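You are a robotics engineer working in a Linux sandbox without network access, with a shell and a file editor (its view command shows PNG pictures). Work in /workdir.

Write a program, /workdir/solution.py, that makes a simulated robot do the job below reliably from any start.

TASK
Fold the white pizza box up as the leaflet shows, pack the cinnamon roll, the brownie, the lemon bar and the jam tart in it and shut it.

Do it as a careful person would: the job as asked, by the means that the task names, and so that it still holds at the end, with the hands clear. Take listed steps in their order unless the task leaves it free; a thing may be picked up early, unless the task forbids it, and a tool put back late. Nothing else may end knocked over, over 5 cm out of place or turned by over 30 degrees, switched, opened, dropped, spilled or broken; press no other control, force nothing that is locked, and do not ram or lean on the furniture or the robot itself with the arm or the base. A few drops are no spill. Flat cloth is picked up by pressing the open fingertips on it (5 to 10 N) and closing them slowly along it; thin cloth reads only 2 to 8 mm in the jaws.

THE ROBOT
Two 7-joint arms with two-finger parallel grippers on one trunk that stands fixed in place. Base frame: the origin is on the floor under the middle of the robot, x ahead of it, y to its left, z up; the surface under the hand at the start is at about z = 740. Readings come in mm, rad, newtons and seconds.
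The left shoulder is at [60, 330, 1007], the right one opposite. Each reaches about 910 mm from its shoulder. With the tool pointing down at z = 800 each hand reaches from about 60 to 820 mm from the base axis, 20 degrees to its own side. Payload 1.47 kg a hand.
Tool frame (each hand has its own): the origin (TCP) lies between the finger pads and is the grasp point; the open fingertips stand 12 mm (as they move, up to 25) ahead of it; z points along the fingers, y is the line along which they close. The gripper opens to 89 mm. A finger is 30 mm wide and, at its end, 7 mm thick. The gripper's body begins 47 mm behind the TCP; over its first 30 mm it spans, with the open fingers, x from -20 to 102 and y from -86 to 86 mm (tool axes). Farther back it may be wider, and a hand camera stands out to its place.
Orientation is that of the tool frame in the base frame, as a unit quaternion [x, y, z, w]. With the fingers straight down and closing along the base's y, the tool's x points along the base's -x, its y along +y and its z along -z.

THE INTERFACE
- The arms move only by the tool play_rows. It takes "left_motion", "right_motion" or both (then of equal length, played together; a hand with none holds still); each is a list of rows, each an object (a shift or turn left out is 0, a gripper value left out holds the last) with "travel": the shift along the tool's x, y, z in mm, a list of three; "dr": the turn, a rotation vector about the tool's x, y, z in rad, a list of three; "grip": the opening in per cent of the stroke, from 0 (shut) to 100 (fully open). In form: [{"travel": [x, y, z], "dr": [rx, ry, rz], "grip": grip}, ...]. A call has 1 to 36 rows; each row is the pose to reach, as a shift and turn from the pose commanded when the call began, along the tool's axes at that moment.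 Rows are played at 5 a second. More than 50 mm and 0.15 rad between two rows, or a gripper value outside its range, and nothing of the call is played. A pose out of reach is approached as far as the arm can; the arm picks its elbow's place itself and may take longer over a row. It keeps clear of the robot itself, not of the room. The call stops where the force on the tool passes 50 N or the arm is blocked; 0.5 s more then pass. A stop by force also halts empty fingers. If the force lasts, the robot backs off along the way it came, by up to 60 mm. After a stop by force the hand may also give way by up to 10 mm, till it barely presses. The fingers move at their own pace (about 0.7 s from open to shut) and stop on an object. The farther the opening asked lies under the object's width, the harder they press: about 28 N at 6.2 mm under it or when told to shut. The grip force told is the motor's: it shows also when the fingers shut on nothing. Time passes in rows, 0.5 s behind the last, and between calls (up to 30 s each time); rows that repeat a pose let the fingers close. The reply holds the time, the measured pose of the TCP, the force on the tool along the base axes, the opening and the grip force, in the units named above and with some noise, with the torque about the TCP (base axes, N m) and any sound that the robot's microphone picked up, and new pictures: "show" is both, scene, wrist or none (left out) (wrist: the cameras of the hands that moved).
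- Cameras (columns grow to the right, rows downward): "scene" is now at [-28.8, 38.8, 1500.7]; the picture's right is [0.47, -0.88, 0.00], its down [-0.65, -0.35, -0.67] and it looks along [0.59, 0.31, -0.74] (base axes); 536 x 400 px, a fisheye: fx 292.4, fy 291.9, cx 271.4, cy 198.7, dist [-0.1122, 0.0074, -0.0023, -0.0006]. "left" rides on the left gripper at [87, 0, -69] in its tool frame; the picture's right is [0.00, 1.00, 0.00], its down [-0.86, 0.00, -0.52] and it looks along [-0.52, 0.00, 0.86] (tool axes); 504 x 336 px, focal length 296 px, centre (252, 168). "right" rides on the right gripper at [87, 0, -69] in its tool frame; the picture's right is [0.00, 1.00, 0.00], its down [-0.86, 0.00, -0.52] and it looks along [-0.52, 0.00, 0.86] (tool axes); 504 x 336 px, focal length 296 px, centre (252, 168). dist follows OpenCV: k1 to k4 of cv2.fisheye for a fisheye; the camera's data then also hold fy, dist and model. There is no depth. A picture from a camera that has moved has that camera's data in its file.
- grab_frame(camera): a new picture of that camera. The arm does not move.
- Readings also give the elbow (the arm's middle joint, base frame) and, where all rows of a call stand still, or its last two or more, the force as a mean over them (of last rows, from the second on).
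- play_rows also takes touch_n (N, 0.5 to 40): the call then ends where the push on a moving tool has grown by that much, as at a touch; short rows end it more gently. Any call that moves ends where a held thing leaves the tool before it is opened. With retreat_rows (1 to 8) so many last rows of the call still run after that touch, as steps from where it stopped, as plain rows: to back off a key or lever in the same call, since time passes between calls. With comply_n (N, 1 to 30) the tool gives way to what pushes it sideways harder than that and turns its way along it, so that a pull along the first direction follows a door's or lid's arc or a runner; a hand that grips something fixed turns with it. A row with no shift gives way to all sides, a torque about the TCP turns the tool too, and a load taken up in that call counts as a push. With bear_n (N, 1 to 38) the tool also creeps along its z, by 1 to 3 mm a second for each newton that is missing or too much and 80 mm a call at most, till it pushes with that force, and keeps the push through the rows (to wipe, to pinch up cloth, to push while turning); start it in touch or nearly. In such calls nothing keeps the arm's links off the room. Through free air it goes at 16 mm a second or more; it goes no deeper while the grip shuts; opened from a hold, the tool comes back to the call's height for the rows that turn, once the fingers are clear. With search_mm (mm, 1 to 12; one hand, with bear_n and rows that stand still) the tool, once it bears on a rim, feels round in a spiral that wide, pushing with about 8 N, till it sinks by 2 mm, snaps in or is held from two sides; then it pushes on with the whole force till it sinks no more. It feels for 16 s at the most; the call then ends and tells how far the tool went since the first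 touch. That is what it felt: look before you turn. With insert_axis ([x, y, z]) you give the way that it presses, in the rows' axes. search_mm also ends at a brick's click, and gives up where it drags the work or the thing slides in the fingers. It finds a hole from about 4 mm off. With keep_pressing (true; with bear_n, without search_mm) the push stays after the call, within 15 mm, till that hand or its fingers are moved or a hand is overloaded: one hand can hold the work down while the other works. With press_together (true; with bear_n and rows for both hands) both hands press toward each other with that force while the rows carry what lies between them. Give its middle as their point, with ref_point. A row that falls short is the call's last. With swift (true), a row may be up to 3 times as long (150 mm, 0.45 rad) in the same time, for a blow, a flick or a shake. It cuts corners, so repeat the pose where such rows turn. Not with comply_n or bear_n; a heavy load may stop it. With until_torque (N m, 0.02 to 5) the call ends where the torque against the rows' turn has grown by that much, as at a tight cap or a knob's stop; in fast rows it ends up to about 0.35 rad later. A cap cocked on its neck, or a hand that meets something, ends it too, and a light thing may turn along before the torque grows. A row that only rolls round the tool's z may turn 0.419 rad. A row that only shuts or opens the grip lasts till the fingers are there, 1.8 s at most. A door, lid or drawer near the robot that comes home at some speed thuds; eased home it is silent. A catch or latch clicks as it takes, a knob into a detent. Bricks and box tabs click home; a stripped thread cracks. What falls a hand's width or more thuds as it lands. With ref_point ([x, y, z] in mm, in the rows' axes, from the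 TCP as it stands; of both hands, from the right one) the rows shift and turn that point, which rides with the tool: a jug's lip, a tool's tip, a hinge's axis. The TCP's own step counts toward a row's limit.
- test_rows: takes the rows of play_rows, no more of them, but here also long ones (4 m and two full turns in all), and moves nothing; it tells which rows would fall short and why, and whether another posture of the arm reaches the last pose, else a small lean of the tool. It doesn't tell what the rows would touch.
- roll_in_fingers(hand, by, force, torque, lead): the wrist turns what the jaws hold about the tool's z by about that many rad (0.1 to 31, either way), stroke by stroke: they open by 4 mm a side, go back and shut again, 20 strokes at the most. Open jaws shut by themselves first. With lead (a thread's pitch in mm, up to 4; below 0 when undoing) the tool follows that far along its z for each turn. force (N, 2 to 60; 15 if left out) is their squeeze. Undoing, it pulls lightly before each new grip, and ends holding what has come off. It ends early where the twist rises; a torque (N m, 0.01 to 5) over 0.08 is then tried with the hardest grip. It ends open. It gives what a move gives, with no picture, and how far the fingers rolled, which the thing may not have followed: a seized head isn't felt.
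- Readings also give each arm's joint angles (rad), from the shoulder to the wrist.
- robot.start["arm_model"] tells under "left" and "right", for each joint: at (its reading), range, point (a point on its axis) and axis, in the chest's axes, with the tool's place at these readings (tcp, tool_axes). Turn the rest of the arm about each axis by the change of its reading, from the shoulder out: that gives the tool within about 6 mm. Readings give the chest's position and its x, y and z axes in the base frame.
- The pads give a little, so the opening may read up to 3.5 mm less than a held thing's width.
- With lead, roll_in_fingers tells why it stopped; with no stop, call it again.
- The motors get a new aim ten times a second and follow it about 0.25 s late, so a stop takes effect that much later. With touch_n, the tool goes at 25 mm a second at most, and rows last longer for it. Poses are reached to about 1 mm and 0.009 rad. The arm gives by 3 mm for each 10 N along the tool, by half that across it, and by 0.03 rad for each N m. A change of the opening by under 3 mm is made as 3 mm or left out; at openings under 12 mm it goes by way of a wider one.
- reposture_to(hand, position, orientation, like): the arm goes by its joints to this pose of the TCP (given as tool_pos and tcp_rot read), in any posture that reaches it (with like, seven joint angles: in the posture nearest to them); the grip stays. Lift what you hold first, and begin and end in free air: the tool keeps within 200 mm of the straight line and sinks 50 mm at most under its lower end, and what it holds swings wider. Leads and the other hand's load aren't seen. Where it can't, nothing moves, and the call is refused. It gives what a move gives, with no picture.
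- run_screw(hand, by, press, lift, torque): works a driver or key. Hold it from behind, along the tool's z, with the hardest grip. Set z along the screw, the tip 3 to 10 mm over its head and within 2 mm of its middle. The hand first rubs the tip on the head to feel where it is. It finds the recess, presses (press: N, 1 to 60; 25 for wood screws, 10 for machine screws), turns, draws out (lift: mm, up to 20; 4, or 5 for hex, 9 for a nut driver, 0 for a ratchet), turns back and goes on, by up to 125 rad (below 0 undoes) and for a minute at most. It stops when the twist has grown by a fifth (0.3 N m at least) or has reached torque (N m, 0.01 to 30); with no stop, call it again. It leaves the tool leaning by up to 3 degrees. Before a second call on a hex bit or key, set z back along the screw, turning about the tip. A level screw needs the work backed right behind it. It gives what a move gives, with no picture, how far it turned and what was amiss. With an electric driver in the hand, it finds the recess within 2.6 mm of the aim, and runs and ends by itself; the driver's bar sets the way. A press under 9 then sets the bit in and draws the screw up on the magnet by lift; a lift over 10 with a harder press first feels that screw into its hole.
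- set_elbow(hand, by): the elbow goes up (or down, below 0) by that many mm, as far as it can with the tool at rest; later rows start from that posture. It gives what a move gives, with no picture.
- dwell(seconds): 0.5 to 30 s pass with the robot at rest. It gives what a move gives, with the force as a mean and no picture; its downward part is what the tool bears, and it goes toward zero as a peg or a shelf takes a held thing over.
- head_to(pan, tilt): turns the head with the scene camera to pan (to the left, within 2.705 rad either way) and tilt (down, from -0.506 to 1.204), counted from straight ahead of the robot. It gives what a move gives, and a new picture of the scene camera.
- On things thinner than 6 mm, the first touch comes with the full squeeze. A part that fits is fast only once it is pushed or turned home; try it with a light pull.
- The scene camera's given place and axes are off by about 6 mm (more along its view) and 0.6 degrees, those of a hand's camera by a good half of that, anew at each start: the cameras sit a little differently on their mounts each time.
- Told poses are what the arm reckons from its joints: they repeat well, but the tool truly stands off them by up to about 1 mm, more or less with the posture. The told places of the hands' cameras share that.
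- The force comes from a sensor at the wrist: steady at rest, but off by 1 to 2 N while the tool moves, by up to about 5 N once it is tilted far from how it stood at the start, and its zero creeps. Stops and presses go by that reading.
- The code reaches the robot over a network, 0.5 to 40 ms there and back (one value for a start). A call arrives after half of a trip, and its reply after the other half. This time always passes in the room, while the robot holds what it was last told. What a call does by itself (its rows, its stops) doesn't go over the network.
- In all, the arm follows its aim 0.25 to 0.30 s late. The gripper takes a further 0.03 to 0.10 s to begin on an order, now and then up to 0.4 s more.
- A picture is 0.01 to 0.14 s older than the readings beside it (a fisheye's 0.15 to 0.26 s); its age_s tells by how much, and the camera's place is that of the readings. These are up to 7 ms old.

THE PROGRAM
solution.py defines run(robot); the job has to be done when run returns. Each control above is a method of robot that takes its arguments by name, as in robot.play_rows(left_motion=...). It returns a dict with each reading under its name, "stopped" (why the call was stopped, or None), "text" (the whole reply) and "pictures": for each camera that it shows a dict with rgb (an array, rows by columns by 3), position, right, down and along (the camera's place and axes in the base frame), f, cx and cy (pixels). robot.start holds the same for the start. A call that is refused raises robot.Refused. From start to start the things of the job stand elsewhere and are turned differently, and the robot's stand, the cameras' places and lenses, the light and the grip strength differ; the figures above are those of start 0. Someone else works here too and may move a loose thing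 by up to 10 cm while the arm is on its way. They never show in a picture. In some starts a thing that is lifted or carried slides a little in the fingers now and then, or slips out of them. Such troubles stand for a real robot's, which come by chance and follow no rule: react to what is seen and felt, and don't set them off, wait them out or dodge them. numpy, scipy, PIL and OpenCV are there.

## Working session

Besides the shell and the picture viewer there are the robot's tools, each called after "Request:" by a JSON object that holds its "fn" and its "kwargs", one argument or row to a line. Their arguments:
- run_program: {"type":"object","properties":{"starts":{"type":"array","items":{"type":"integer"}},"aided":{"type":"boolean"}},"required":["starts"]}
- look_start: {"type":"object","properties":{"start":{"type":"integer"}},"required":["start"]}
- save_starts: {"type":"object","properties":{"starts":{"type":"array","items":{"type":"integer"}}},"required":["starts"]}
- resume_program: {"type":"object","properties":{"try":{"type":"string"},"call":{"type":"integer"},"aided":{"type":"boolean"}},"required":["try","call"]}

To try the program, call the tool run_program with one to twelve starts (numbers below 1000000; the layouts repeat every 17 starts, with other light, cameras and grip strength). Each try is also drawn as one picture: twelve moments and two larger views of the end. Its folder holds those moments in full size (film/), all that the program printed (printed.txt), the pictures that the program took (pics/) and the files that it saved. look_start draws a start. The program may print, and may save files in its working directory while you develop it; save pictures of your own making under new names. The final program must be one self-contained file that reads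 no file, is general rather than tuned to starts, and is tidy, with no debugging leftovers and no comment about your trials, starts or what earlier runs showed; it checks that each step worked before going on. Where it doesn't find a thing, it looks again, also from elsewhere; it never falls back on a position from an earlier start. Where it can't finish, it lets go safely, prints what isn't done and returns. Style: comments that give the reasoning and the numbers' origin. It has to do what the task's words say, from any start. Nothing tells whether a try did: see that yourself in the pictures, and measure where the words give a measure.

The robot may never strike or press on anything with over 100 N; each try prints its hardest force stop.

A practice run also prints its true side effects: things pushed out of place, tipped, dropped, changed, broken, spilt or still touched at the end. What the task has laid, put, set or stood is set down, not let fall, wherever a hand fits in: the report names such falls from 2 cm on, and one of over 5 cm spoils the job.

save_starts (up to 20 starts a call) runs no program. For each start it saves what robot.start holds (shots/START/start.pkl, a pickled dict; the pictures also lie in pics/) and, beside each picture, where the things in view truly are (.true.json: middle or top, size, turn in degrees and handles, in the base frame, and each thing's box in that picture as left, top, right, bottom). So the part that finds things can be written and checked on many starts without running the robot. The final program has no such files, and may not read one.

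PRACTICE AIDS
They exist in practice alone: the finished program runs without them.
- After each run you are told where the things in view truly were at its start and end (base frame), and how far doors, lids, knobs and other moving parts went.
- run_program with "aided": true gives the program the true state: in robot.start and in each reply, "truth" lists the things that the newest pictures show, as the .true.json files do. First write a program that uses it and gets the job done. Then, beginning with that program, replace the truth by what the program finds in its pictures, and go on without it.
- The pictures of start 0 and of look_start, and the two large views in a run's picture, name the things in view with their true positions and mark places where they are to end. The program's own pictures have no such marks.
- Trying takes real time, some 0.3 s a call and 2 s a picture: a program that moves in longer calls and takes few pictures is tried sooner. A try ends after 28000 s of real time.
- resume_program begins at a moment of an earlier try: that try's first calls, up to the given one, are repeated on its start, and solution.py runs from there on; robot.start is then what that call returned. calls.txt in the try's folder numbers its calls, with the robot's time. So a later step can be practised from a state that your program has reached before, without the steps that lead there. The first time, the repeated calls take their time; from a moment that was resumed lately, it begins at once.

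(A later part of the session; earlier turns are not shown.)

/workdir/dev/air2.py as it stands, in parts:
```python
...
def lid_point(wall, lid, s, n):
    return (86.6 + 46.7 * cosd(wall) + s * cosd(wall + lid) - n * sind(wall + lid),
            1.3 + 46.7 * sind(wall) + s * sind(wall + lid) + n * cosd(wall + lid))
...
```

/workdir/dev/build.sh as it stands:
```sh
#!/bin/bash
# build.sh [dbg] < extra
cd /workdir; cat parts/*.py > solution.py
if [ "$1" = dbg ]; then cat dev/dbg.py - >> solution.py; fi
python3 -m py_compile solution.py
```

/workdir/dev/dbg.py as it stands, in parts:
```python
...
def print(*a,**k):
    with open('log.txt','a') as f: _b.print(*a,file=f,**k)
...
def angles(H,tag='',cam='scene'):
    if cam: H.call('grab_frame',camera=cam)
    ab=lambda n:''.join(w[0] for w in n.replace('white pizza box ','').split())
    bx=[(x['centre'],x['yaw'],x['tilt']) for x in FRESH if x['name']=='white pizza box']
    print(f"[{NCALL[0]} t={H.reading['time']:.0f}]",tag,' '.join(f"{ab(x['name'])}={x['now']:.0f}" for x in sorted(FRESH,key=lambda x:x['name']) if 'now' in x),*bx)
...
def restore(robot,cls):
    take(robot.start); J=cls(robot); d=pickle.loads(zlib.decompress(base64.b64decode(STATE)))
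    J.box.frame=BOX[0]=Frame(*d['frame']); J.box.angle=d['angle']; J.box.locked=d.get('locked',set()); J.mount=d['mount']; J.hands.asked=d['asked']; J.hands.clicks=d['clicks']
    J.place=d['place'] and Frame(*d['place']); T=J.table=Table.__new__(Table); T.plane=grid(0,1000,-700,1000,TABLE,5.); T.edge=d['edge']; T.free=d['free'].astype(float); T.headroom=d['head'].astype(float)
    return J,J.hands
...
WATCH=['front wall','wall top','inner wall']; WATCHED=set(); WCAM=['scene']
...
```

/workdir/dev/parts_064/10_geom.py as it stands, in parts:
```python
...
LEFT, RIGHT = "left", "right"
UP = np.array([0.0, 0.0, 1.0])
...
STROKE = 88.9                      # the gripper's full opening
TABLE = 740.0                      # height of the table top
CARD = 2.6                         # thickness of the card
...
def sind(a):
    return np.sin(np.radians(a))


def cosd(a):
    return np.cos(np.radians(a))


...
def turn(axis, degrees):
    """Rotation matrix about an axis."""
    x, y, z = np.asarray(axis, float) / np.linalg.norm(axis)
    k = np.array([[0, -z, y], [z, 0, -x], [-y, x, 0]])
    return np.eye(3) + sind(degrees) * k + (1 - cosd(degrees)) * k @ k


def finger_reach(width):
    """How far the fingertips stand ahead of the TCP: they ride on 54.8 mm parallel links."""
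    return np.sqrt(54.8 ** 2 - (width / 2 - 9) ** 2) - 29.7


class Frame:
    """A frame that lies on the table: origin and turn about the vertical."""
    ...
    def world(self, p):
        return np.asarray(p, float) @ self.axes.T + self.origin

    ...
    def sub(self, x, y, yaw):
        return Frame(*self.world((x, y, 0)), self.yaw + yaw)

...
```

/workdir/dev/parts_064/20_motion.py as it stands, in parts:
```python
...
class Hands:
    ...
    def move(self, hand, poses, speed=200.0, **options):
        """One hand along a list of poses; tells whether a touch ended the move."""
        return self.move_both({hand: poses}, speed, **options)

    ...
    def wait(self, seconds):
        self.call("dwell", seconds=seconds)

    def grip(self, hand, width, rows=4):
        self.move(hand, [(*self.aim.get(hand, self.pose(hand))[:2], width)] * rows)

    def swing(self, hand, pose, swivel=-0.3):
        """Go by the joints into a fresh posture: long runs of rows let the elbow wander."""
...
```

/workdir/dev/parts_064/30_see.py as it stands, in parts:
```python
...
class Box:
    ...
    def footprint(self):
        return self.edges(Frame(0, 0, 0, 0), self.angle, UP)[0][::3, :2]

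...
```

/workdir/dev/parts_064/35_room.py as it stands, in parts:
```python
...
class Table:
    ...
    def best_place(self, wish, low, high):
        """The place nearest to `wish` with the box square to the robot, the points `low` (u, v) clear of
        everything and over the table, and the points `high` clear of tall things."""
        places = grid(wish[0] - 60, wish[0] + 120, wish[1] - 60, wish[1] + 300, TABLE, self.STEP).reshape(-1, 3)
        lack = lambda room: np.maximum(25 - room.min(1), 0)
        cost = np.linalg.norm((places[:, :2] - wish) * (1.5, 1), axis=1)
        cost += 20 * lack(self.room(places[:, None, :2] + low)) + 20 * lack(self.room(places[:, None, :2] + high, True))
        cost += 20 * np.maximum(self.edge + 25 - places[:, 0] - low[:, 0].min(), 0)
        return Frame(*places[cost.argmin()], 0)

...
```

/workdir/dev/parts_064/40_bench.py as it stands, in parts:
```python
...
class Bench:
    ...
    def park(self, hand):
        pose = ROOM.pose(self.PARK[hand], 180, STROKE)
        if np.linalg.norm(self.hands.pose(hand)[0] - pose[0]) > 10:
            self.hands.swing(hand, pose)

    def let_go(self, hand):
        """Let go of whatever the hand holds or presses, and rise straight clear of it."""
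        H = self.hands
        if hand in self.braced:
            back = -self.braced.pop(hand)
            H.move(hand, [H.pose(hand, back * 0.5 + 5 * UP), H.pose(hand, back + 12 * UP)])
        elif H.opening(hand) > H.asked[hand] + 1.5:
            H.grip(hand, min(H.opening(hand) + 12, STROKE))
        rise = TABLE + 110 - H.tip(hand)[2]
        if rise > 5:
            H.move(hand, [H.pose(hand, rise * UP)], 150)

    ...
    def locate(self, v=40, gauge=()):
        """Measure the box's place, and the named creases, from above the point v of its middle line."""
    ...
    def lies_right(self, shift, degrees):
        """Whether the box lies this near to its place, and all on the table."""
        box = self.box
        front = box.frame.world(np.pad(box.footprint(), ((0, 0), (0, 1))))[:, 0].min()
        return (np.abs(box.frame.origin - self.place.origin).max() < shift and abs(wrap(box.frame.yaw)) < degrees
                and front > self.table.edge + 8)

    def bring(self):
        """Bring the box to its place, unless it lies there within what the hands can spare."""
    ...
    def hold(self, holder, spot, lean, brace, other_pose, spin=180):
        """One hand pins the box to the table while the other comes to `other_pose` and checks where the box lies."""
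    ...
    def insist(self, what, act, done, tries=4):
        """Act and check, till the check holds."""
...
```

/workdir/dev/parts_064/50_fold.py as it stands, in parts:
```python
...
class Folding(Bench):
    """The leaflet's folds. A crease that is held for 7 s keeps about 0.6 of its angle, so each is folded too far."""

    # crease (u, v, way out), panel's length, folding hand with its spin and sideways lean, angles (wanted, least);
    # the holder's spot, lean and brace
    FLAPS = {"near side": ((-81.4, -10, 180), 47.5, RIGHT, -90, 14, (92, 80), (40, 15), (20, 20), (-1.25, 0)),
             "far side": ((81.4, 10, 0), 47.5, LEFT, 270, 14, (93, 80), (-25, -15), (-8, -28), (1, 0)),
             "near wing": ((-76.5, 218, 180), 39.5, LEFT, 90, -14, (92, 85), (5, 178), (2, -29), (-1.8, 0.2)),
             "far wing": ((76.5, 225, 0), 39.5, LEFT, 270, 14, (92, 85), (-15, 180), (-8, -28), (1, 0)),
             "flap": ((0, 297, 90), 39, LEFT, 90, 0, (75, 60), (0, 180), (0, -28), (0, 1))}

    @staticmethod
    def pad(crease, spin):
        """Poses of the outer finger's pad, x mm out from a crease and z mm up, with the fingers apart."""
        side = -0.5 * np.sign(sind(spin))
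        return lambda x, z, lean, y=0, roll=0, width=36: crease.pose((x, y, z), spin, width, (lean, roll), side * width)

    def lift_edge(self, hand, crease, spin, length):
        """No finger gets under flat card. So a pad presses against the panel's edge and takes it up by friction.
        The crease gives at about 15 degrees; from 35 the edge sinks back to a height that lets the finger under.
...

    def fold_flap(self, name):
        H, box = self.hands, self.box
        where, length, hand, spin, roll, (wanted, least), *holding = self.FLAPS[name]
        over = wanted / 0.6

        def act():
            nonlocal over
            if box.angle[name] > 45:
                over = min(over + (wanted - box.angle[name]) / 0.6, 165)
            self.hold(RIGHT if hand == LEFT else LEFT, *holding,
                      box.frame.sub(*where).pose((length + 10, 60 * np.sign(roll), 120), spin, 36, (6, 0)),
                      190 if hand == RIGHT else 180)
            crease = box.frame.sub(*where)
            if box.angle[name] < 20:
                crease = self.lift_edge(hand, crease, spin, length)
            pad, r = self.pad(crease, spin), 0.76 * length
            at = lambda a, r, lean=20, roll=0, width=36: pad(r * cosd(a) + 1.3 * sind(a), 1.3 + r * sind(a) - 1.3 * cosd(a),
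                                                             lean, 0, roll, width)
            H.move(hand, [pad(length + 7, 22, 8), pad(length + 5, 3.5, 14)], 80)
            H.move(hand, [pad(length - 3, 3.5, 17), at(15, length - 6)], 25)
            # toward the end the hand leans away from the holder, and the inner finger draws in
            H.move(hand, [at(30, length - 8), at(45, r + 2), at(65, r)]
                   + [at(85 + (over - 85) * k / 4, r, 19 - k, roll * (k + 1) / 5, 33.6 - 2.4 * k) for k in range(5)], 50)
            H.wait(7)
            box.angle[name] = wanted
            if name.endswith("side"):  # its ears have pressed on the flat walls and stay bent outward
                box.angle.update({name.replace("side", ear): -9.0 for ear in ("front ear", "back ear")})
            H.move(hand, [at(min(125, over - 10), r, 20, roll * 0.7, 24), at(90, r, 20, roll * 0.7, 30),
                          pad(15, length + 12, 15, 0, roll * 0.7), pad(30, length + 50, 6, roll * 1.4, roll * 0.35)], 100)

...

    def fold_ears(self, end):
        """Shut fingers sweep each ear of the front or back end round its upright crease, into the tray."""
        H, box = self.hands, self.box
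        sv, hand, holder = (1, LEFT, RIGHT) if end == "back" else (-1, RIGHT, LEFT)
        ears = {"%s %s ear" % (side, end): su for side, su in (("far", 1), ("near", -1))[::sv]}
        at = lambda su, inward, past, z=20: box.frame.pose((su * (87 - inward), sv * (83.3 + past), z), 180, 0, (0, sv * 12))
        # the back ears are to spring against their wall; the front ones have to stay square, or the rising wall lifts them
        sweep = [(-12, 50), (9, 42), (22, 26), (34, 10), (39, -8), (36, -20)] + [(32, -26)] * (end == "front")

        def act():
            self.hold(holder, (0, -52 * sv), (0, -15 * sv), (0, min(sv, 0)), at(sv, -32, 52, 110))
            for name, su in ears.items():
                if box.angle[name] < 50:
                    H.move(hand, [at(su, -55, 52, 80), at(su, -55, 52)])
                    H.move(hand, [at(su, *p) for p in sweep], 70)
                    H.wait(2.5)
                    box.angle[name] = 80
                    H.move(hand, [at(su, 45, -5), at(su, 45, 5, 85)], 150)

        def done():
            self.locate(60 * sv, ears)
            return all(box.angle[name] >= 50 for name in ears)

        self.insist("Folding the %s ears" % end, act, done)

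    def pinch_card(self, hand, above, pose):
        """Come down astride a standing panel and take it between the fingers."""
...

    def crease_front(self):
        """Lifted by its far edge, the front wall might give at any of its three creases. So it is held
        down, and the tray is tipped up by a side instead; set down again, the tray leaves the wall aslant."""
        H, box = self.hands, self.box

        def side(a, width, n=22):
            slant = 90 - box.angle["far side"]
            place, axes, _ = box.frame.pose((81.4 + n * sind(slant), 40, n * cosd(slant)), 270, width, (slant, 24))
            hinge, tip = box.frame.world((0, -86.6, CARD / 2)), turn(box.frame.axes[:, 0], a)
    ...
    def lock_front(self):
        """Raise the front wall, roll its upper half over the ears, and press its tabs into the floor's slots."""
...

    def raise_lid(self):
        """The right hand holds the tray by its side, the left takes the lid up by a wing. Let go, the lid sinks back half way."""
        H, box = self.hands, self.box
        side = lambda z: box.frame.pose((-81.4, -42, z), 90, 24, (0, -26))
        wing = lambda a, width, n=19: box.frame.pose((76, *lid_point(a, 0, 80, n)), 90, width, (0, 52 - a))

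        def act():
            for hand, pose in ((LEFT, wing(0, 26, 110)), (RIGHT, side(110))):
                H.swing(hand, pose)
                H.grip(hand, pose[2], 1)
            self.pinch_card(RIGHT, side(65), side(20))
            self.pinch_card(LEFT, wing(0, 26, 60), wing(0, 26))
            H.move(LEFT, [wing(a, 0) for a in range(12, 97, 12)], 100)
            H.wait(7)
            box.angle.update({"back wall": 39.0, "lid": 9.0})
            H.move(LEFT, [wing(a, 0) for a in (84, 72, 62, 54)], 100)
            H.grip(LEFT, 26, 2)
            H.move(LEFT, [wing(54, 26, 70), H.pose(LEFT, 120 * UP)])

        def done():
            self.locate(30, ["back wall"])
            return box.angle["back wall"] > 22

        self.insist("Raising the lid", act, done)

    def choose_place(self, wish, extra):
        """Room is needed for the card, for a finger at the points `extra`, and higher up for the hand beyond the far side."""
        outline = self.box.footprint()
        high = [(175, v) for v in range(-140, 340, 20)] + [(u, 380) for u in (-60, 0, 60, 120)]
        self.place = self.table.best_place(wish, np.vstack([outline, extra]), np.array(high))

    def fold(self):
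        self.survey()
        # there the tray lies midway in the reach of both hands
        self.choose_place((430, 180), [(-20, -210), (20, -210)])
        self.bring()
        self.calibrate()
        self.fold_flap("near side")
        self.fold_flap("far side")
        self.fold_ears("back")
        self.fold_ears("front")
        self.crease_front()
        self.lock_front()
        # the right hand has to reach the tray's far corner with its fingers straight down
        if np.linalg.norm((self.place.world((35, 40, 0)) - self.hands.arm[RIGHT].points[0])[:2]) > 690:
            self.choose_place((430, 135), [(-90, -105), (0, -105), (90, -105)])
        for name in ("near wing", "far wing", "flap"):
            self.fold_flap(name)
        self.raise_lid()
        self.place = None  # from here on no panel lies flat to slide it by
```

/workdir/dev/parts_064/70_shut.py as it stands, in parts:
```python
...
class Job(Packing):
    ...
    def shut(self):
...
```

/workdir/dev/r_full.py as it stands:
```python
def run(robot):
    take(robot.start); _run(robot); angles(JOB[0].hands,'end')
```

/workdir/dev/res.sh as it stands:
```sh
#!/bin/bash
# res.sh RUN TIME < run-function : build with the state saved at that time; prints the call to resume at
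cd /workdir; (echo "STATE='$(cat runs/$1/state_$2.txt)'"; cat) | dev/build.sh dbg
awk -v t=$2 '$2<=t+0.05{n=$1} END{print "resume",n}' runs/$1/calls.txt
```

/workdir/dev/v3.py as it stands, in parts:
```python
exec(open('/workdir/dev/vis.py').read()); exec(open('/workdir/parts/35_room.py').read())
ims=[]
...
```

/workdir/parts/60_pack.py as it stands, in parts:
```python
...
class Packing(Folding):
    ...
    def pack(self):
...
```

```bash
cd /workdir && python3 - <<'EOF'
p='parts/50_fold.py'; s=open(p).read()
# sides only
a=s.index("    # crease (u, v, way out)"); b=s.index("    @staticmethod")
s=s[:a]+'''    # crease (u, v, way out); folding hand with its spin; the holder's spot, lean and brace
    SIDES = {"near side": ((-81.4, -10, 180), RIGHT, -90, (40, 15), (20, 20), (-1.25, 0)),
             "far side": ((81.4, 10, 0), LEFT, 270, (-25, -15), (-8, -28), (1, 0))}

'''+s[b:]
a=s.index("    def fold_flap(self, name):"); b=s.index("    def fold_ears")
s=s[:a]+'''    def fold_side(self, name):
        """One finger gets under the side, and takes it up and far over the floor."""
        H, box = self.hands, self.box
        where, hand, spin, *holding = self.SIDES[name]
        length, r, wanted = 47.5, 36, 92.5  # the panel's length, where on it the finger bears, and its angle at rest
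        over = wanted / 0.6

        def act():
            nonlocal over
            if box.angle[name] > 45:
                over = min(over + (wanted - box.angle[name]) / 0.6, 165)
            self.hold(RIGHT if hand == LEFT else LEFT, *holding,
                      box.frame.sub(*where).pose((length + 10, 60, 120), spin, 36, (6, 0)), 190 if hand == RIGHT else 180)
            crease = box.frame.sub(*where)
            if box.angle[name] < 20:
                crease = self.lift_edge(hand, crease, spin, length)
            pad = self.pad(crease, spin)
            at = lambda a, r, lean=20, roll=0, width=36: pad(r * cosd(a) + 1.3 * sind(a), 1.3 + r * sind(a) - 1.3 * cosd(a),
                                                             lean, 0, roll, width)
            H.move(hand, [pad(length + 7, 22, 8), pad(length + 5, 3.5, 14)], 80)
            H.move(hand, [pad(length - 3, 3.5, 17), at(15, length - 6)], 25)
            # toward the end the hand leans away from the holder, and the inner finger draws in
            H.move(hand, [at(30, length - 8), at(45, r + 2), at(65, r)]
                   + [at(85 + (over - 85) * k / 4, r, 19 - k, 2.8 * (k + 1), 33.6 - 2.4 * k) for k in range(5)], 50)
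            H.wait(7)
            box.angle[name] = wanted
            # its ears have pressed on the flat walls and stay bent outward
            box.angle.update({name.replace("side", ear): -9.0 for ear in ("front ear", "back ear")})
            H.move(hand, [at(125, r, 20, 10, 24), at(90, r, 20, 10, 30), pad(15, length + 12, 15, 0, 10),
                          pad(30, length + 50, 6, 20, 5)], 100)

        def done():
            self.locate(30, [name])
            return box.angle[name] >= 80

        self.insist("Folding the " + name, act, done)

'''+s[b:]
# shared tipping grip
a=s.index("    def crease_front(self):"); b=s.index("        def act():",a)
s=s[:a]+'''    def on_far_side(self, end, v, lean):
        """Poses of a hand that has the far side at v, n mm up, with the tray tipped
        by an angle about the front (`end` -1) or back (+1) crease of its floor."""
        def pose(angle, width, n=22):
            frame, slant = self.box.frame, 90 - self.box.angle["far side"]
            place, axes, _ = frame.pose((81.4 + n * sind(slant), v, n * cosd(slant)), 270, width, (slant, lean))
            hinge, tip = frame.world((0, 86.6 * end, CARD / 2)), turn(frame.axes[:, 0], -end * angle)
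            return hinge + tip @ (place - hinge), tip @ axes, width
        return pose

    def crease_front(self):
        """Lifted by its far edge, the front wall might give at any of its three creases. So it is held
        down, and the tray is tipped up by a side instead; set down again, the tray leaves the wall aslant."""
        H, box = self.hands, self.box
        side = self.on_far_side(-1, 40, 24)

'''+s[b:]
a=s.index("    def raise_lid(self):"); b=s.index("    def choose_place")
s=s[:a]+'''    def raise_lid(self):
        """The tray is stood on end while the lid stays on the table. Set down again, it holds the lid half way up."""
        H, box = self.hands, self.box
        side = self.on_far_side(1, 0, -35)

        def act():
            H.swing(LEFT, side(0, 30, 130))
            H.grip(LEFT, 30, 1)
            self.pinch_card(LEFT, side(0, 30, 70), side(0, 30))
            H.move(LEFT, [side(a, 0) for a in range(8, 89, 8)], 80)
            H.wait(7)
            box.angle.update({"back wall": 37.0, "lid": 1.0})
            H.move(LEFT, [side(a, 0) for a in range(81, 0, -8)], 80)
            H.grip(LEFT, 30, 3)
            H.move(LEFT, [side(0, 30, 90)])

        def done():
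            self.locate(100, ["back wall"])
            return box.angle["back wall"] > 25

        self.insist("Raising the lid", act, done)

    def astride(self, su, lift=0):
        """Poses of the left hand as it reaches down along the lid, round the near (`su` -1) or far (+1) wing or the flap (0).
        It is rolled by an angle about that crease, with its fingertips x mm out from it, and may be drawn back and up."""
        box = self.box
        wall, lid = box.angle["back wall"] + lift, box.angle["lid"]
        across, along, normal = (box.frame.axes @ turn((1, 0, 0), wall + lid)).T
        out = su * across if su else along
        origin = box.frame.world((76.5 * su, *lid_point(wall, lid, 124 if su else 163.7, 0)))
        # at a wing the hand slants outward to clear the flap: on the far side no more than the arm reaches
        level = turn(normal, {-1: 23, 0: 0, 1: -17}[su]) @ np.array([across, normal, -along]).T

        def pose(angle, x, width, back=0, up=0):
            roll = turn(np.cross(out, normal), angle)
            tip = origin + x * roll @ out + back * roll @ along + up * UP
            return tip - (roll @ level)[:, 2] * finger_reach(width), roll @ level, width
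        return pose

    def hold_tray(self):
        self.hold(RIGHT, (-10, 20), (-10, -24), (0, 0), self.box.frame.pose((0, 230, 270), 270, STROKE))

    def roll_up(self, at, x, start, angle, seconds):
        """Pinch a panel of the lid x mm from its crease, roll it up to this angle, and let it go where it wants to rest."""
        H = self.hands
        H.swing(LEFT, at(start, x, 40, 60, 100))
        H.grip(LEFT, 40, 1)
        self.pinch_card(LEFT, at(start, x, 40, 50), at(start, x, 40))
        H.move(LEFT, [at(a, x, 0) for a in np.linspace(start, angle, 9)[1:]], 60)
        H.wait(seconds)
        H.move(LEFT, [at(a * angle, x, 0) for a in (0.85, 0.72, 0.64)], 60)
        H.grip(LEFT, 22, 3)
        H.move(LEFT, [at(0.64 * angle, x, 22, 50)], 100)

    def fold_wing(self, su):
        """A finger between wing and lid lets the wing go over to 112 degrees only. For the rest,
        wing and lid are squeezed together from outside, as a peg is."""
        H, box = self.hands, self.box
        name, wanted, over = ("far wing" if su > 0 else "near wing"), 93.0, 159.0

        def act():
            nonlocal over
            self.hold_tray()
            at = self.astride(su, 2.5)  # lifted a little, the lid rests on the lower finger

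            def jaws(angle, short=0, back=0, up=0):
                # the fingers' edges, 14 mm from their middles, bear on both panels 28 mm from the crease
                half = (180 - angle) / 2
                return at(-half, 14 + short - 28 * cosd(half) + CARD / 2 * sind(half), 56 * sind(half) + CARD * cosd(half), back, up)

            if box.angle[name] < 60:
                self.roll_up(self.astride(su), 28, max(box.angle[name], 0), 112, 3)
                box.angle[name] = 63.0
                H.move(LEFT, [at(30, 45, 36, 55)], 100)
            else:
                if box.angle[name] > 75:
                    over = min(over + (wanted - box.angle[name]) / 0.6, 168)
                H.swing(LEFT, at(-15, 45, 50, 55, 100))
            H.move(LEFT, [at(-15, 45, 50, 55), jaws(70, 22, 55), jaws(70, 22)], 100)
            H.move(LEFT, [jaws(70)], 30)
            H.move(LEFT, [jaws(a) for a in np.linspace(80, over, 9) for _ in range(2)], 20)
            H.wait(7)
            box.angle[name] = wanted
            H.move(LEFT, [jaws(a) for a in (135, 115, 95, 80)] + [jaws(80, 18)], 40)
            H.move(LEFT, [jaws(80, 22, 55), at(-15, 45, 50, 55), at(-15, 45, 50, 55, 100)], 120)

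        def done():
            self.locate(120, [name])
            return box.angle[name] >= 85  # any less, and it lands on the tray's side

        self.insist("Folding the " + name, act, done)

    def fold_flap(self):
        box = self.box

        def act():
            self.hold_tray()
            self.roll_up(self.astride(0), 10, max(box.angle["flap"], 0), 106, 7)
            box.angle["flap"] = 61.0

        def done():
            self.locate(120, ["flap"])
            return box.angle["flap"] >= 50

        self.insist("Folding the flap", act, done)

'''+s[b:]
a=s.index('        self.fold_flap("near side")')
s=s[:a]+'''        self.fold_side("near side")
        self.fold_side("far side")
        self.fold_ears("back")
        self.fold_ears("front")
        self.crease_front()
        self.lock_front()
        # the right hand has to reach the tray's far corner with its fingers straight down
        if np.linalg.norm((self.place.world((35, 40, 0)) - self.hands.arm[RIGHT].points[0])[:2]) > 690:
            self.choose_place((430, 135), [(-90, -105), (0, -105), (90, -105)])
        self.bring()
        self.place = None  # from here on no panel lies flat to slide it by
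        self.raise_lid()
        self.fold_wing(-1)
        self.fold_wing(1)
        self.fold_flap()
'''
open(p,'w').write(s)
p='parts/35_room.py'; s=open(p).read()
s=s.replace('''the points `low` (u, v) clear of
        everything and over the table, and the points `high` clear of tall things."""''','''the points `low` (u, v) clear of
        everything, those of the tray over the table, and the points `high` clear of tall things."""''')
s=s.replace("low[:, 0].min(), 0)","low[low[:, 1] < 135, 0].min(), 0)")
open(p,'w').write(s)
p='parts/40_bench.py'; s=open(p).read()
s=s.replace('''        """Whether the box lies this near to its place, and all on the table."""
        box = self.box
        front = box.frame.world(np.pad(box.footprint(), ((0, 0), (0, 1))))[:, 0].min()
''','''        """Whether the box lies this near to its place, with all but its lid over the table."""
        box = self.box
        front = min(box.frame.world((u, v, 0))[0] for u, v in box.footprint() if v < 135)
''')
open(p,'w').write(s)
EOF
python3 - <<'EOF'
exec(open("/workdir/dev/air2.py").read().rsplit("if __name__",1)[0])
B=Frame(430,150,740,3)
U,S,N=(B.axes@turn((1,0,0),38)).T
print(np.cross(-S,U), N, np.linalg.det(np.array([U,N,-S]).T))
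EOF
grep -n "side(" parts/50_fold.py | head -30; cat runs/065_start3/log.txt | cut -c1-200
```

```text
[ 0.  -0.6  0.8] [ 0.  -0.6  0.8] 0.9999999999999998
47:    def fold_side(self, name):
119:    def on_far_side(self, end, v, lean):
133:        side = self.on_far_side(-1, 40, 24)
136:            self.hold(RIGHT, (0, -128), (0, -24), (0, 0), side(0, 30, 120), 190)
137:            self.pinch_card(LEFT, side(0, 30, 65), side(0, 30))
138:            H.move(LEFT, [side(a, 0) for a in range(7, 50, 7)], 80)
142:            H.move(LEFT, [side(a, 0) for a in (42, 35, 27)], 80)
145:            H.move(LEFT, [side(a, 0) for a in (20, 13, 6, 1)], 80)
147:            H.move(LEFT, [side(0, 30, 80)])
225:        side = self.on_far_side(1, 0, -35)
228:            H.swing(LEFT, side(0, 30, 130))
230:            self.pinch_card(LEFT, side(0, 30, 70), side(0, 30))
231:            H.move(LEFT, [side(a, 0) for a in range(8, 89, 8)], 80)
234:            H.move(LEFT, [side(a, 0) for a in range(81, 0, -8)], 80)
236:            H.move(LEFT, [side(0, 30, 90)])
340:        self.fold_side("near side")
341:        self.fold_side("far side")
  run:1450 t=436 gap 346 | bw=-0
  run:1450 t=437 gap 346 l [83 1 130] F[-0 -0 -0] w30 | bw=-0
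  run:1452 t=445 gap 494 l [82 44 81] F[0 -0 3] w3 | bw=47 lbe=86
  run:1453 t=448 gap 530 l [82 103 89] F[-0 -1 3] w3 | bw=88 l=-0
  run:1454 t=456 gap 530 | bw=88 l=-0
  run:1455 t=458 gap 486 l [82 36 74] F[-0 1 2] w3 | bw=41 lbe=85
  run:1456 t=462 gap 360 l [82 0 23] F[-0 -0 -0] w3 | bw=35
  run:1457 t=463 gap 360 l [82 0 23] F[0 -0 -0] w30 | bw=35
  run:1458 t=464 gap 349 l [81 0 91] F[-0 -0 -0] w30 | bw=35
[16 t=470] locate q=0.79 [428.1 178.3] -0.4 err [-0.1 -2.5] 0.2 fw=90 wt=90/89 iw=90 bw=34/35 l=1/-1 ns=90/89 nfe=90 nbe=80/84 fs=90/90 ffe=90 fbe=77/85
--- raised t=470.0
```

```bash
cd /workdir && python3 - <<'EOF'
p='parts/40_bench.py'; s=open(p).read()
s=s.replace('''        rise = TABLE + 110 - H.tip(hand)[2]
        if rise > 5:
''','''        clear = TABLE + 110
        if hand == LEFT and self.box.angle["back wall"]:
            # this hand works round the raised lid, which is 170 mm high: it first draws back along its fingers
            clear = TABLE + 220
            if H.tip(hand)[2] < clear:
                H.move(hand, [H.pose(hand, -50 * H.pose(hand)[1][:, 2])], 150)
        rise = clear - H.tip(hand)[2]
        if rise > 5:
''')
open(p,'w').write(s)
EOF
cat > dev/r_lid.py <<'EOF'
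def run(robot):
    J,H=restore(robot,Job); box=J.box
    WATCH[:]=['back wall','lid','left lid wing','right lid wing','lid flap']; WATCHED.update(['roll_up']); 
    if np.linalg.norm((J.place.world((35, 40, 0)) - H.arm[RIGHT].points[0])[:2]) > 660 or J.place.origin[0]>460:
        J.choose_place((430, 135), [(-90, -105), (0, -105), (90, -105)])
    J.bring(); J.place=None
    J.raise_lid(); J.fold_wing(-1); J.fold_wing(1); J.fold_flap(); J.pack(); J.shut()
    for h in (RIGHT,LEFT): J.let_go(h); J.park(h)
    angles(H,'end')
EOF
dev/res.sh 064_start16 442.9 < dev/r_lid.py
```

```text
resume 250
```

Request:
{"fn": "resume_program", "kwargs": {
  "try": "064_start16",
  "call": 250,
  "aided": true
}}

```text
start 16: the program ran to its end; ended at 955 s after 283 calls; force stops 0; side effects: none; picture: runs/070_start16/film.png
truly, at the start (base frame, mm): white pizza box middle [518.0, 208.0, 741.0], turned 49.0 degrees; cinnamon roll middle [570.0, -223.0, 758.0], turned 88.0 degrees; white pizza box inside top [517.0, 209.0, 743.0], turned 49.0 degrees; brownie middle [658.0, -154.0, 755.0], turned 93.0 degrees; lemon bar middle [656.0, -226.0, 755.0], turned 84.0 degrees; jam tart middle [572.0, -151.0, 754.0], turned 88.0 degrees; baking tin middle [614.0, -189.0, 744.0], turned 88.0 degrees; white pizza box left back ear middle [367.0, 201.0, 741.0], turned to 0.0 degrees (shut 90.0, open 0.0); white pizza box left side middle [449.0, 129.0, 741.0], turned to 0.0 degrees (shut 90.0, open 0.0); white pizza box back wall middle [435.0, 281.0, 741.0], turned to -0.0 degrees (shut 90.0, open 0.0); white pizza box left lid wing middle [291.0, 280.0, 741.0], turned to 0.0 degrees (shut 90.0, open 0.0); white pizza box lid middle [356.0, 350.0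, 741.0], turned to -0.0 degrees (shut 90.0, open 0.0); white pizza box left front ear middle [534.0, 55.0, 741.0], turned to -0.0 degrees (shut 90.0, open 0.0); white pizza box right back ear middle [505.0, 359.0, 741.0], turned to 0.0 degrees (shut 90.0, open 0.0); white pizza box front wall middle [601.0, 135.0, 741.0], turned to -0.0 degrees (shut 90.0, open 0.0); white pizza box right side middle [588.0, 287.0, 741.0], turned to -0.0 degrees (shut 90.0, open 0.0)
truly, at the end (base frame, mm): white pizza box left back ear middle [398.0, 224.0, 765.0], turned to 89.6 degrees (shut 90.0, open 0.0); white pizza box back wall middle [453.0, 227.0, 765.0], turned to 87.5 degrees (shut 90.0, open 0.0)
truly, parts that move: white pizza box left back ear turns from 90 (shut) to 0 (open) degrees: 0 at the start, -26.2 to 149.5 on the way, 89.6 at the end; white pizza box left side turns from 90 (shut) to 0 (open) degrees: 0 at the start, -0.1 to 145.5 on the way, 89.2 at the end; white pizza box back wall turns from 90 (shut) to 0 (open) degrees: -0 at the start, -1.9 to 90.6 on the way, 87.5 at the end; white pizza box left lid wing turns from 90 (shut) to 0 (open) degrees: 0 at the start, 0 to 164.5 on the way, 94.8 at the end; white pizza box lid turns from 90 (shut) to 0 (open) degrees: -0 at the start, -1.9 to 92.6 on the way, 92.6 at the end; white pizza box left front ear turns from 90 (shut) to 0 (open) degrees: -0 at the start, -26.2 to 154.3 on the way, 89.6 at the end; white pizza box right back ear turns from 90 (shut) to 0 (open) degrees: 0 at the start, -19 to 144.4 on the way, 89.4 at the end; white pizza box front wall turns from 90 (shut) to 0 (open) degrees: -0 at the start, -2.2 to 90.6 on the way, 89.4 at the end
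```

```bash
cd /workdir && cat runs/070_start16/log.txt | sed -E 's/ +/ /g' | cut -c1-210; cat runs/070_start16/printed.txt | tail -5
```

```text
[15 t=470] locate q=0.81 [451.9 139.2] -0.0 err [-0.9 -1. ] -0.0 fw=90/89 wt=90/85 iw=90/94 ns=90/89 nfe=90/90 nbe=81/84 fs=90/89 ffe=90/90 fbe=75/82
--- Raising the lid t=469.6
[30 t=506] locate q=0.77 [451.6 140.5] 0.2 err [-0.2 -1.4] 0.2 fw=90 wt=90/85 iw=90 bw=31/33 l=2/-1 ns=90/89 nfe=90 nbe=81/84 fs=90/89 ffe=90 fbe=75/84
--- Folding the near wing t=505.5
 roll_up:1073 t=523 gap 246 | bw=33 lf=0 yaw 0.1 g0
 roll_up:1074 t=524 gap 246 l [-104 280 227] F[-0 1 0] w40 | bw=33 lf=0 yaw 0.1 g0
 roll_up:1076 t=533 gap 177 l [-67 216 115] F[-3 -0 -0] w3 | bw=34 l=-1 llw=112 lf=0 yaw 0.3 g23
 roll_up:1077 t=537 gap 177 | bw=34 l=-2 llw=112 lf=0 yaw 0.3 g23
 roll_up:1078 t=539 gap 181 l [-85 215 115] F[2 -0 -1] w3 | bw=34 llw=71 lf=0 yaw 0.1 g23
 roll_up:1079 t=540 gap 177 l [-86 215 115] F[0 -0 0] w22 | bw=34 llw=62 lf=0 yaw 0.1 g0
 roll_up:1080 t=541 gap 224 l [-86 258 143] F[0 1 0] w22 | bw=34 llw=62 lf=0 yaw 0.1 g0
[61 t=576] locate q=0.75 [452. 140.2] -1.1 err [-0.3 -0.9] 0.2 fw=90 wt=90/85 iw=90 bw=35/36 l=-0/-1 ns=90/89 nfe=90 nbe=80/84 nw=85/85 fs=90/89 ffe=90 fbe=74/84
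[82 t=629] locate q=0.77 [452.9 140.2] -1.4 err [-0.5 -0.9] 0.1 fw=90 wt=90/85 iw=90 bw=38/38 l=-1/-1 ns=90/89 nfe=90 nbe=79/85 nw=95/96 fs=90/89 ffe=90 fbe=73/85
--- Folding the far wing t=628.6
 roll_up:1073 t=646 gap 230 | bw=38 lf=0 yaw -1.7 g0
 roll_up:1074 t=648 gap 230 l [105 269 243] F[-0 0 0] w40 | bw=38 lf=0 yaw -1.7 g0
 roll_up:1076 t=657 gap 183 l [67 205 126] F[1 1 2] w3 | bw=38 l=0 rlw=112 lf=0 yaw -1.4 g23
 roll_up:1077 t=660 gap 183 | bw=38 l=0 rlw=112 lf=0 yaw -1.4 g23
 roll_up:1078 t=662 gap 191 l [84 205 127] F[-1 2 1] w3 | bw=39 rlw=72 lf=0 yaw -1.1 g23
 roll_up:1079 t=664 gap 185 l [85 204 127] F[-0 0 0] w22 | bw=39 rlw=63 lf=0 yaw -1.0 g0
 roll_up:1080 t=665 gap 229 l [85 244 157] F[-0 0 -0] w22 | bw=39 rlw=63 lf=0 yaw -1.0 g0
[113 t=700] locate q=0.75 [452.4 142. ] -0.3 err [-0.1 -1.1] 0.3 fw=90 wt=90/85 iw=90 bw=38/39 l=-0/-0 ns=90/89 nfe=90 nbe=79/85 nw=95/96 fs=90/89 ffe=90 fbe=71/85 fw=92/92
--- Folding the flap t=700.0
 roll_up:1073 t=719 gap 244 | bw=38 lf=0 yaw -0.6 g0
 roll_up:1074 t=720 gap 244 l [-0 305 276] F[-0 0 0] w40 | bw=38 lf=0 yaw -0.6 g0
 roll_up:1076 t=729 gap 42 l [0 242 140] F[-4 -1 -0] w3 | bw=38 l=1 llw=96 lf=105 yaw -0.8 g23
 roll_up:1077 t=737 gap 41 | bw=38 l=1 llw=96 lf=105 yaw -0.6 g22
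 roll_up:1078 t=739 gap 165 l [1 248 143] F[2 -0 -0] w3 | bw=38 l=1 lf=67 yaw -0.6 g24
 roll_up:1079 t=740 gap 160 l [0 248 143] F[-0 0 0] w22 | bw=38 l=-0 lf=61 yaw -0.6 g0
 roll_up:1080 t=741 gap 167 l [-0 233 191] F[-0 0 0] w22 | bw=38 lf=61 yaw -0.6 g0
[138 t=751] locate q=0.76 [453.3 140.8] -0.6 err [ 0.1 -3.3] 0.0 fw=90 wt=90/85 iw=90 bw=36/38 l=2/-0 f=57/61 ns=90/89 nfe=90 nbe=78/84 nw=95/96 fs=90/89 ffe=90 fbe=71/85 fw=92/92
--- carry cinnamon roll t=753.1
 grip cinnamon roll ask 42.3 is 42.8 F 3.0 score 0.77 off [0.3 0.1]
 tray [('cin', 0.94, 34.0, -34.0)]
--- carry brownie t=787.8
 grip brownie ask 41.0 is 42.0 F 3.1 score 0.87 off [-1.3 0. ]
 tray [('cin', 0.94, 34.0, -34.0), ('bro', 0.9, 35.0, 36.0)]
--- carry lemon bar t=818.0
 grip lemon bar ask 40.2 is 41.2 F 3.1 score 0.87 off [-1.1 -0.1]
 tray [('cin', 0.94, 34.0, -34.0), ('bro', 0.91, 35.0, 36.0), ('lem', 0.88, -32.0, 36.0)]
--- carry jam tart t=849.4
 grip jam tart ask 46.0 is 46.8 F 3.2 score 0.95 off [ 0.2 -0.4]
 tray [('cin', 0.94, 34.0, -34.0), ('bro', 0.91, 35.0, 36.0), ('lem', 0.9, -32.0, 36.0), ('jam', 0.93, -33.0, -33.0)]
--- Shutting the lid t=882.2
[237 t=955] end bw=88 lbe=90 ([452.0, 140.0, 741.0], -1.0, 0)
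```

View /workdir/runs/070_start16/film.png

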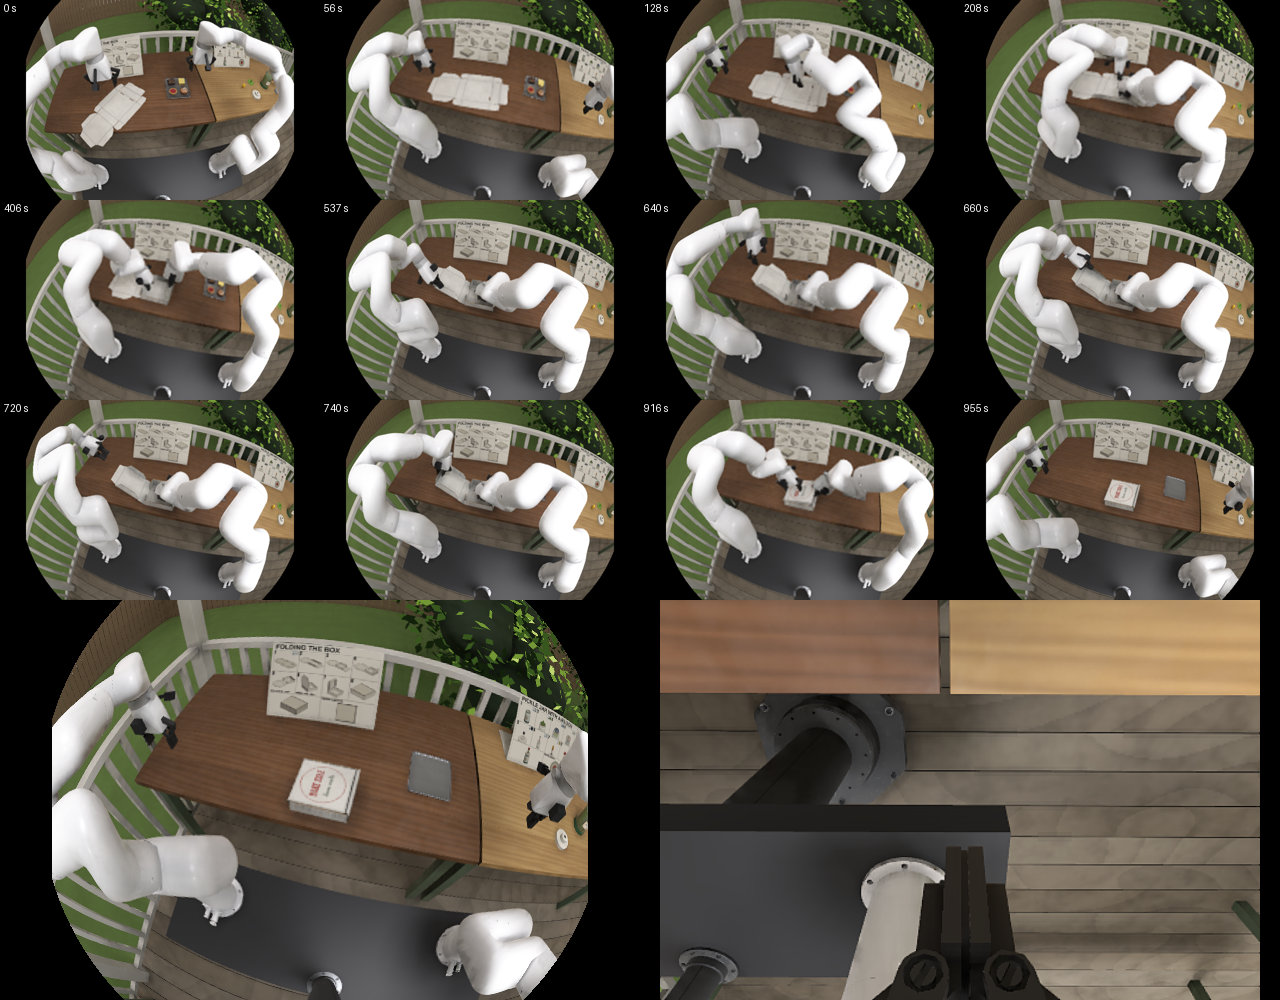

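```bash
cd /workdir && grep -n "act:1[01]" runs/070_start16/calls.log | sed -E 's/ +/ /g; s/ r tip.*//' | cut -c1-150 | sed -n 1,60p; grep "hold q" runs/070_start16/calls.log | cut -c1-200
```

```text
17:16 act:1034 t=472 gap 318 l tip [ 83.6 -7.7 140.1] F [0.1 0.6 0.4] w 88.4 g 0 q [ 0.9 0.5 -0.3 1.6 -0.4 1.4 2.3] 
18:17 act:1035 t=474 gap 318 l tip [ 83.5 -0.7 129.8] F [0.1 0.6 0.6] w 29.6 g 0 
22:21 act:1037 t=484 gap 530 l tip [ 82.4 103.6 91.1] F [-0.2 -0.9 4.1] w 2.8 g 23 
23:22 act:1038 t=492 gap 530 l tip [ 82.4 103.8 91. ] F [-0.2 -0.6 4.2] w 2.8 g 23 
24:23 act:1040 t=496 gap 337 l tip [81.8 0.4 24.2] F [0.2 0.4 0.5] w 2.8 g 23 
25:24 act:1041 t=498 gap 336 l tip [81.5 0.7 22.7] F [0.3 0.2 0.6] w 30.0 g 0 
26:25 act:1042 t=498 gap 323 l tip [81. 1. 89.6] F [0.2 0.8 0.5] w 30.0 g 0 
53:49 act:1101 t=543 gap 229 l tip [-115.4 257.5 150.6] F [-0.2 0.2 0.4] w 36.4 g 0
54:50 act:1106 t=547 gap 201 l tip [-88.5 234.9 86.3] F [-0.3 0. 0.5] w 46.4 g 0
55:51 act:1107 t=548 gap 189 l tip [-76. 225.2 100.7] F [-1.5 0.1 -0.1] w 46.8 g 0
56:52 act:1108 t=553 gap 183 l tip [-63.5 225. 102.6] F [-2.5 0.4 0.2] w 11.6 g 0
57:53 act:1109 t=560 gap 182 l tip [-63.6 224.9 102.6] F [-0.3 2.5 1.6] w 13.6 g 4
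58:54 act:1111 t=563 gap 198 l tip [-86.3 232.4 90.6] F [0. 0.5 0.4] w 44.8 g 0
59:55 act:1112 t=566 gap 246 l tip [-119.2 277.4 223.3] F [-0.1 0.1 0.2] w 50.8 g 0
77:70 act:1105 t=596 gap 244 l tip [-124. 278.8 237.8] F [-0.4 0.2 0.4] w 88.8 g 0 q [-0.7 -0.3 -0.3 2.5 0.8 1.6 -1.3]
78:71 act:1106 t=599 gap 198 l tip [-88.8 231.1 93. ] F [-0.3 0.4 0.1] w 47.2 g 0
79:72 act:1107 t=601 gap 186 l tip [-75.8 219.7 108.7] F [-0.1 0.5 0.2] w 47.6 g 0
80:73 act:1108 t=606 gap 177 l tip [-63.3 219.5 108.5] F [-3. 0.1 -0.2] w 9.6 g 3
81:74 act:1109 t=613 gap 176
82:75 act:1111 t=616 gap 194 l tip [-86.2 227.9 98.9] F [0.1 0.4 0.3] w 44.4 g 0
83:76 act:1112 t=619 gap 244 l tip [-121.1 270.5 232. ] F [-0.3 0.2 0. ] w 50.4 g 0
111:101 act:1101 t=667 gap 219 l tip [116. 243.5 165.6] F [-0.3 0.2 0.1] w 36.8 g 0
112:102 act:1106 t=671 gap 208 l tip [ 88.6 228. 99.1] F [-0.4 0.4 0.2] w 47.2 g 0
113:103 act:1107 t=672 gap 197 l tip [ 75.7 215.3 113.1] F [ 1.2 0.5 -0.2] w 47.6 g 1
114:104 act:1108 t=676 gap 189 l tip [ 64.8 215.2 114.9] F [3.5 1.2 0.5] w 12.8 g 4
115:105 act:1109 t=684 gap 189 l tip [ 64. 215.4 115. ] F [1.9 1.9 1.4] w 12.8 g 4
116:106 act:1111 t=687 gap 208 l tip [ 86. 223.5 103.4] F [-0.4 0.4 0.2] w 44.4 g 0
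117:107 act:1112 t=690 gap 227 l tip [119.7 264.9 238.6] F [-0.3 0.5 -0.2] w 50.4 g 0
[38 t=519] hold q=0.84 [452.5 142.5] 0.2 err [0.3 0.3] 0.2 fw=90/89 wt=90/85 iw=90/94 bw=34/33 l=-1 ns=90/89 nfe=90/90 nbe=80/84 fs=90/89 ffe=90/90 fbe=75/84
[69 t=592] hold q=0.80 [453.5 142.2] -1.1 err [0.2 0.6] -0.0 fw=90 wt=90/85 iw=90/94 bw=37/36 l=-2 ns=90/89 nfe=90/90 nbe=80/84 nw=86 fs=90/89 ffe=90/90 fbe=73/84
[90 t=643] hold q=0.83 [454.5 142. ] -1.3 err [0.9 0.4] 0.3 fw=90 wt=90/85 iw=90/94 bw=39/38 l=-2 ns=90/89 nfe=90/90 nbe=78/84 nw=96 fs=90/89 ffe=90/90 fbe=72/85
[121 t=715] hold q=0.83 [454.3 144.4] -0.1 err [0.7 0.3] 0.4 fw=90 wt=90/85 iw=90/94 bw=38/38 l=1 ns=90/89 nfe=90/90 nbe=78/85 nw=95 fs=90/89 ffe=90/90 fbe=71/85 fw=92
```

```bash
cd /workdir && sed -i 's/"near wing"), 93.0, 159.0/"near wing"), 94.0, 164.0/; s/0.6, 168)/0.6, 172)/' parts/50_fold.py && grep -n "164.0\|172)" parts/50_fold.py && dev/build.sh dbg < dev/r_full.py && cp -r parts dev/parts_071
```

```text
280:        name, wanted, over = ("far wing" if su > 0 else "near wing"), 94.0, 164.0
298:                    over = min(over + (wanted - box.angle[name]) / 0.6, 172)
```

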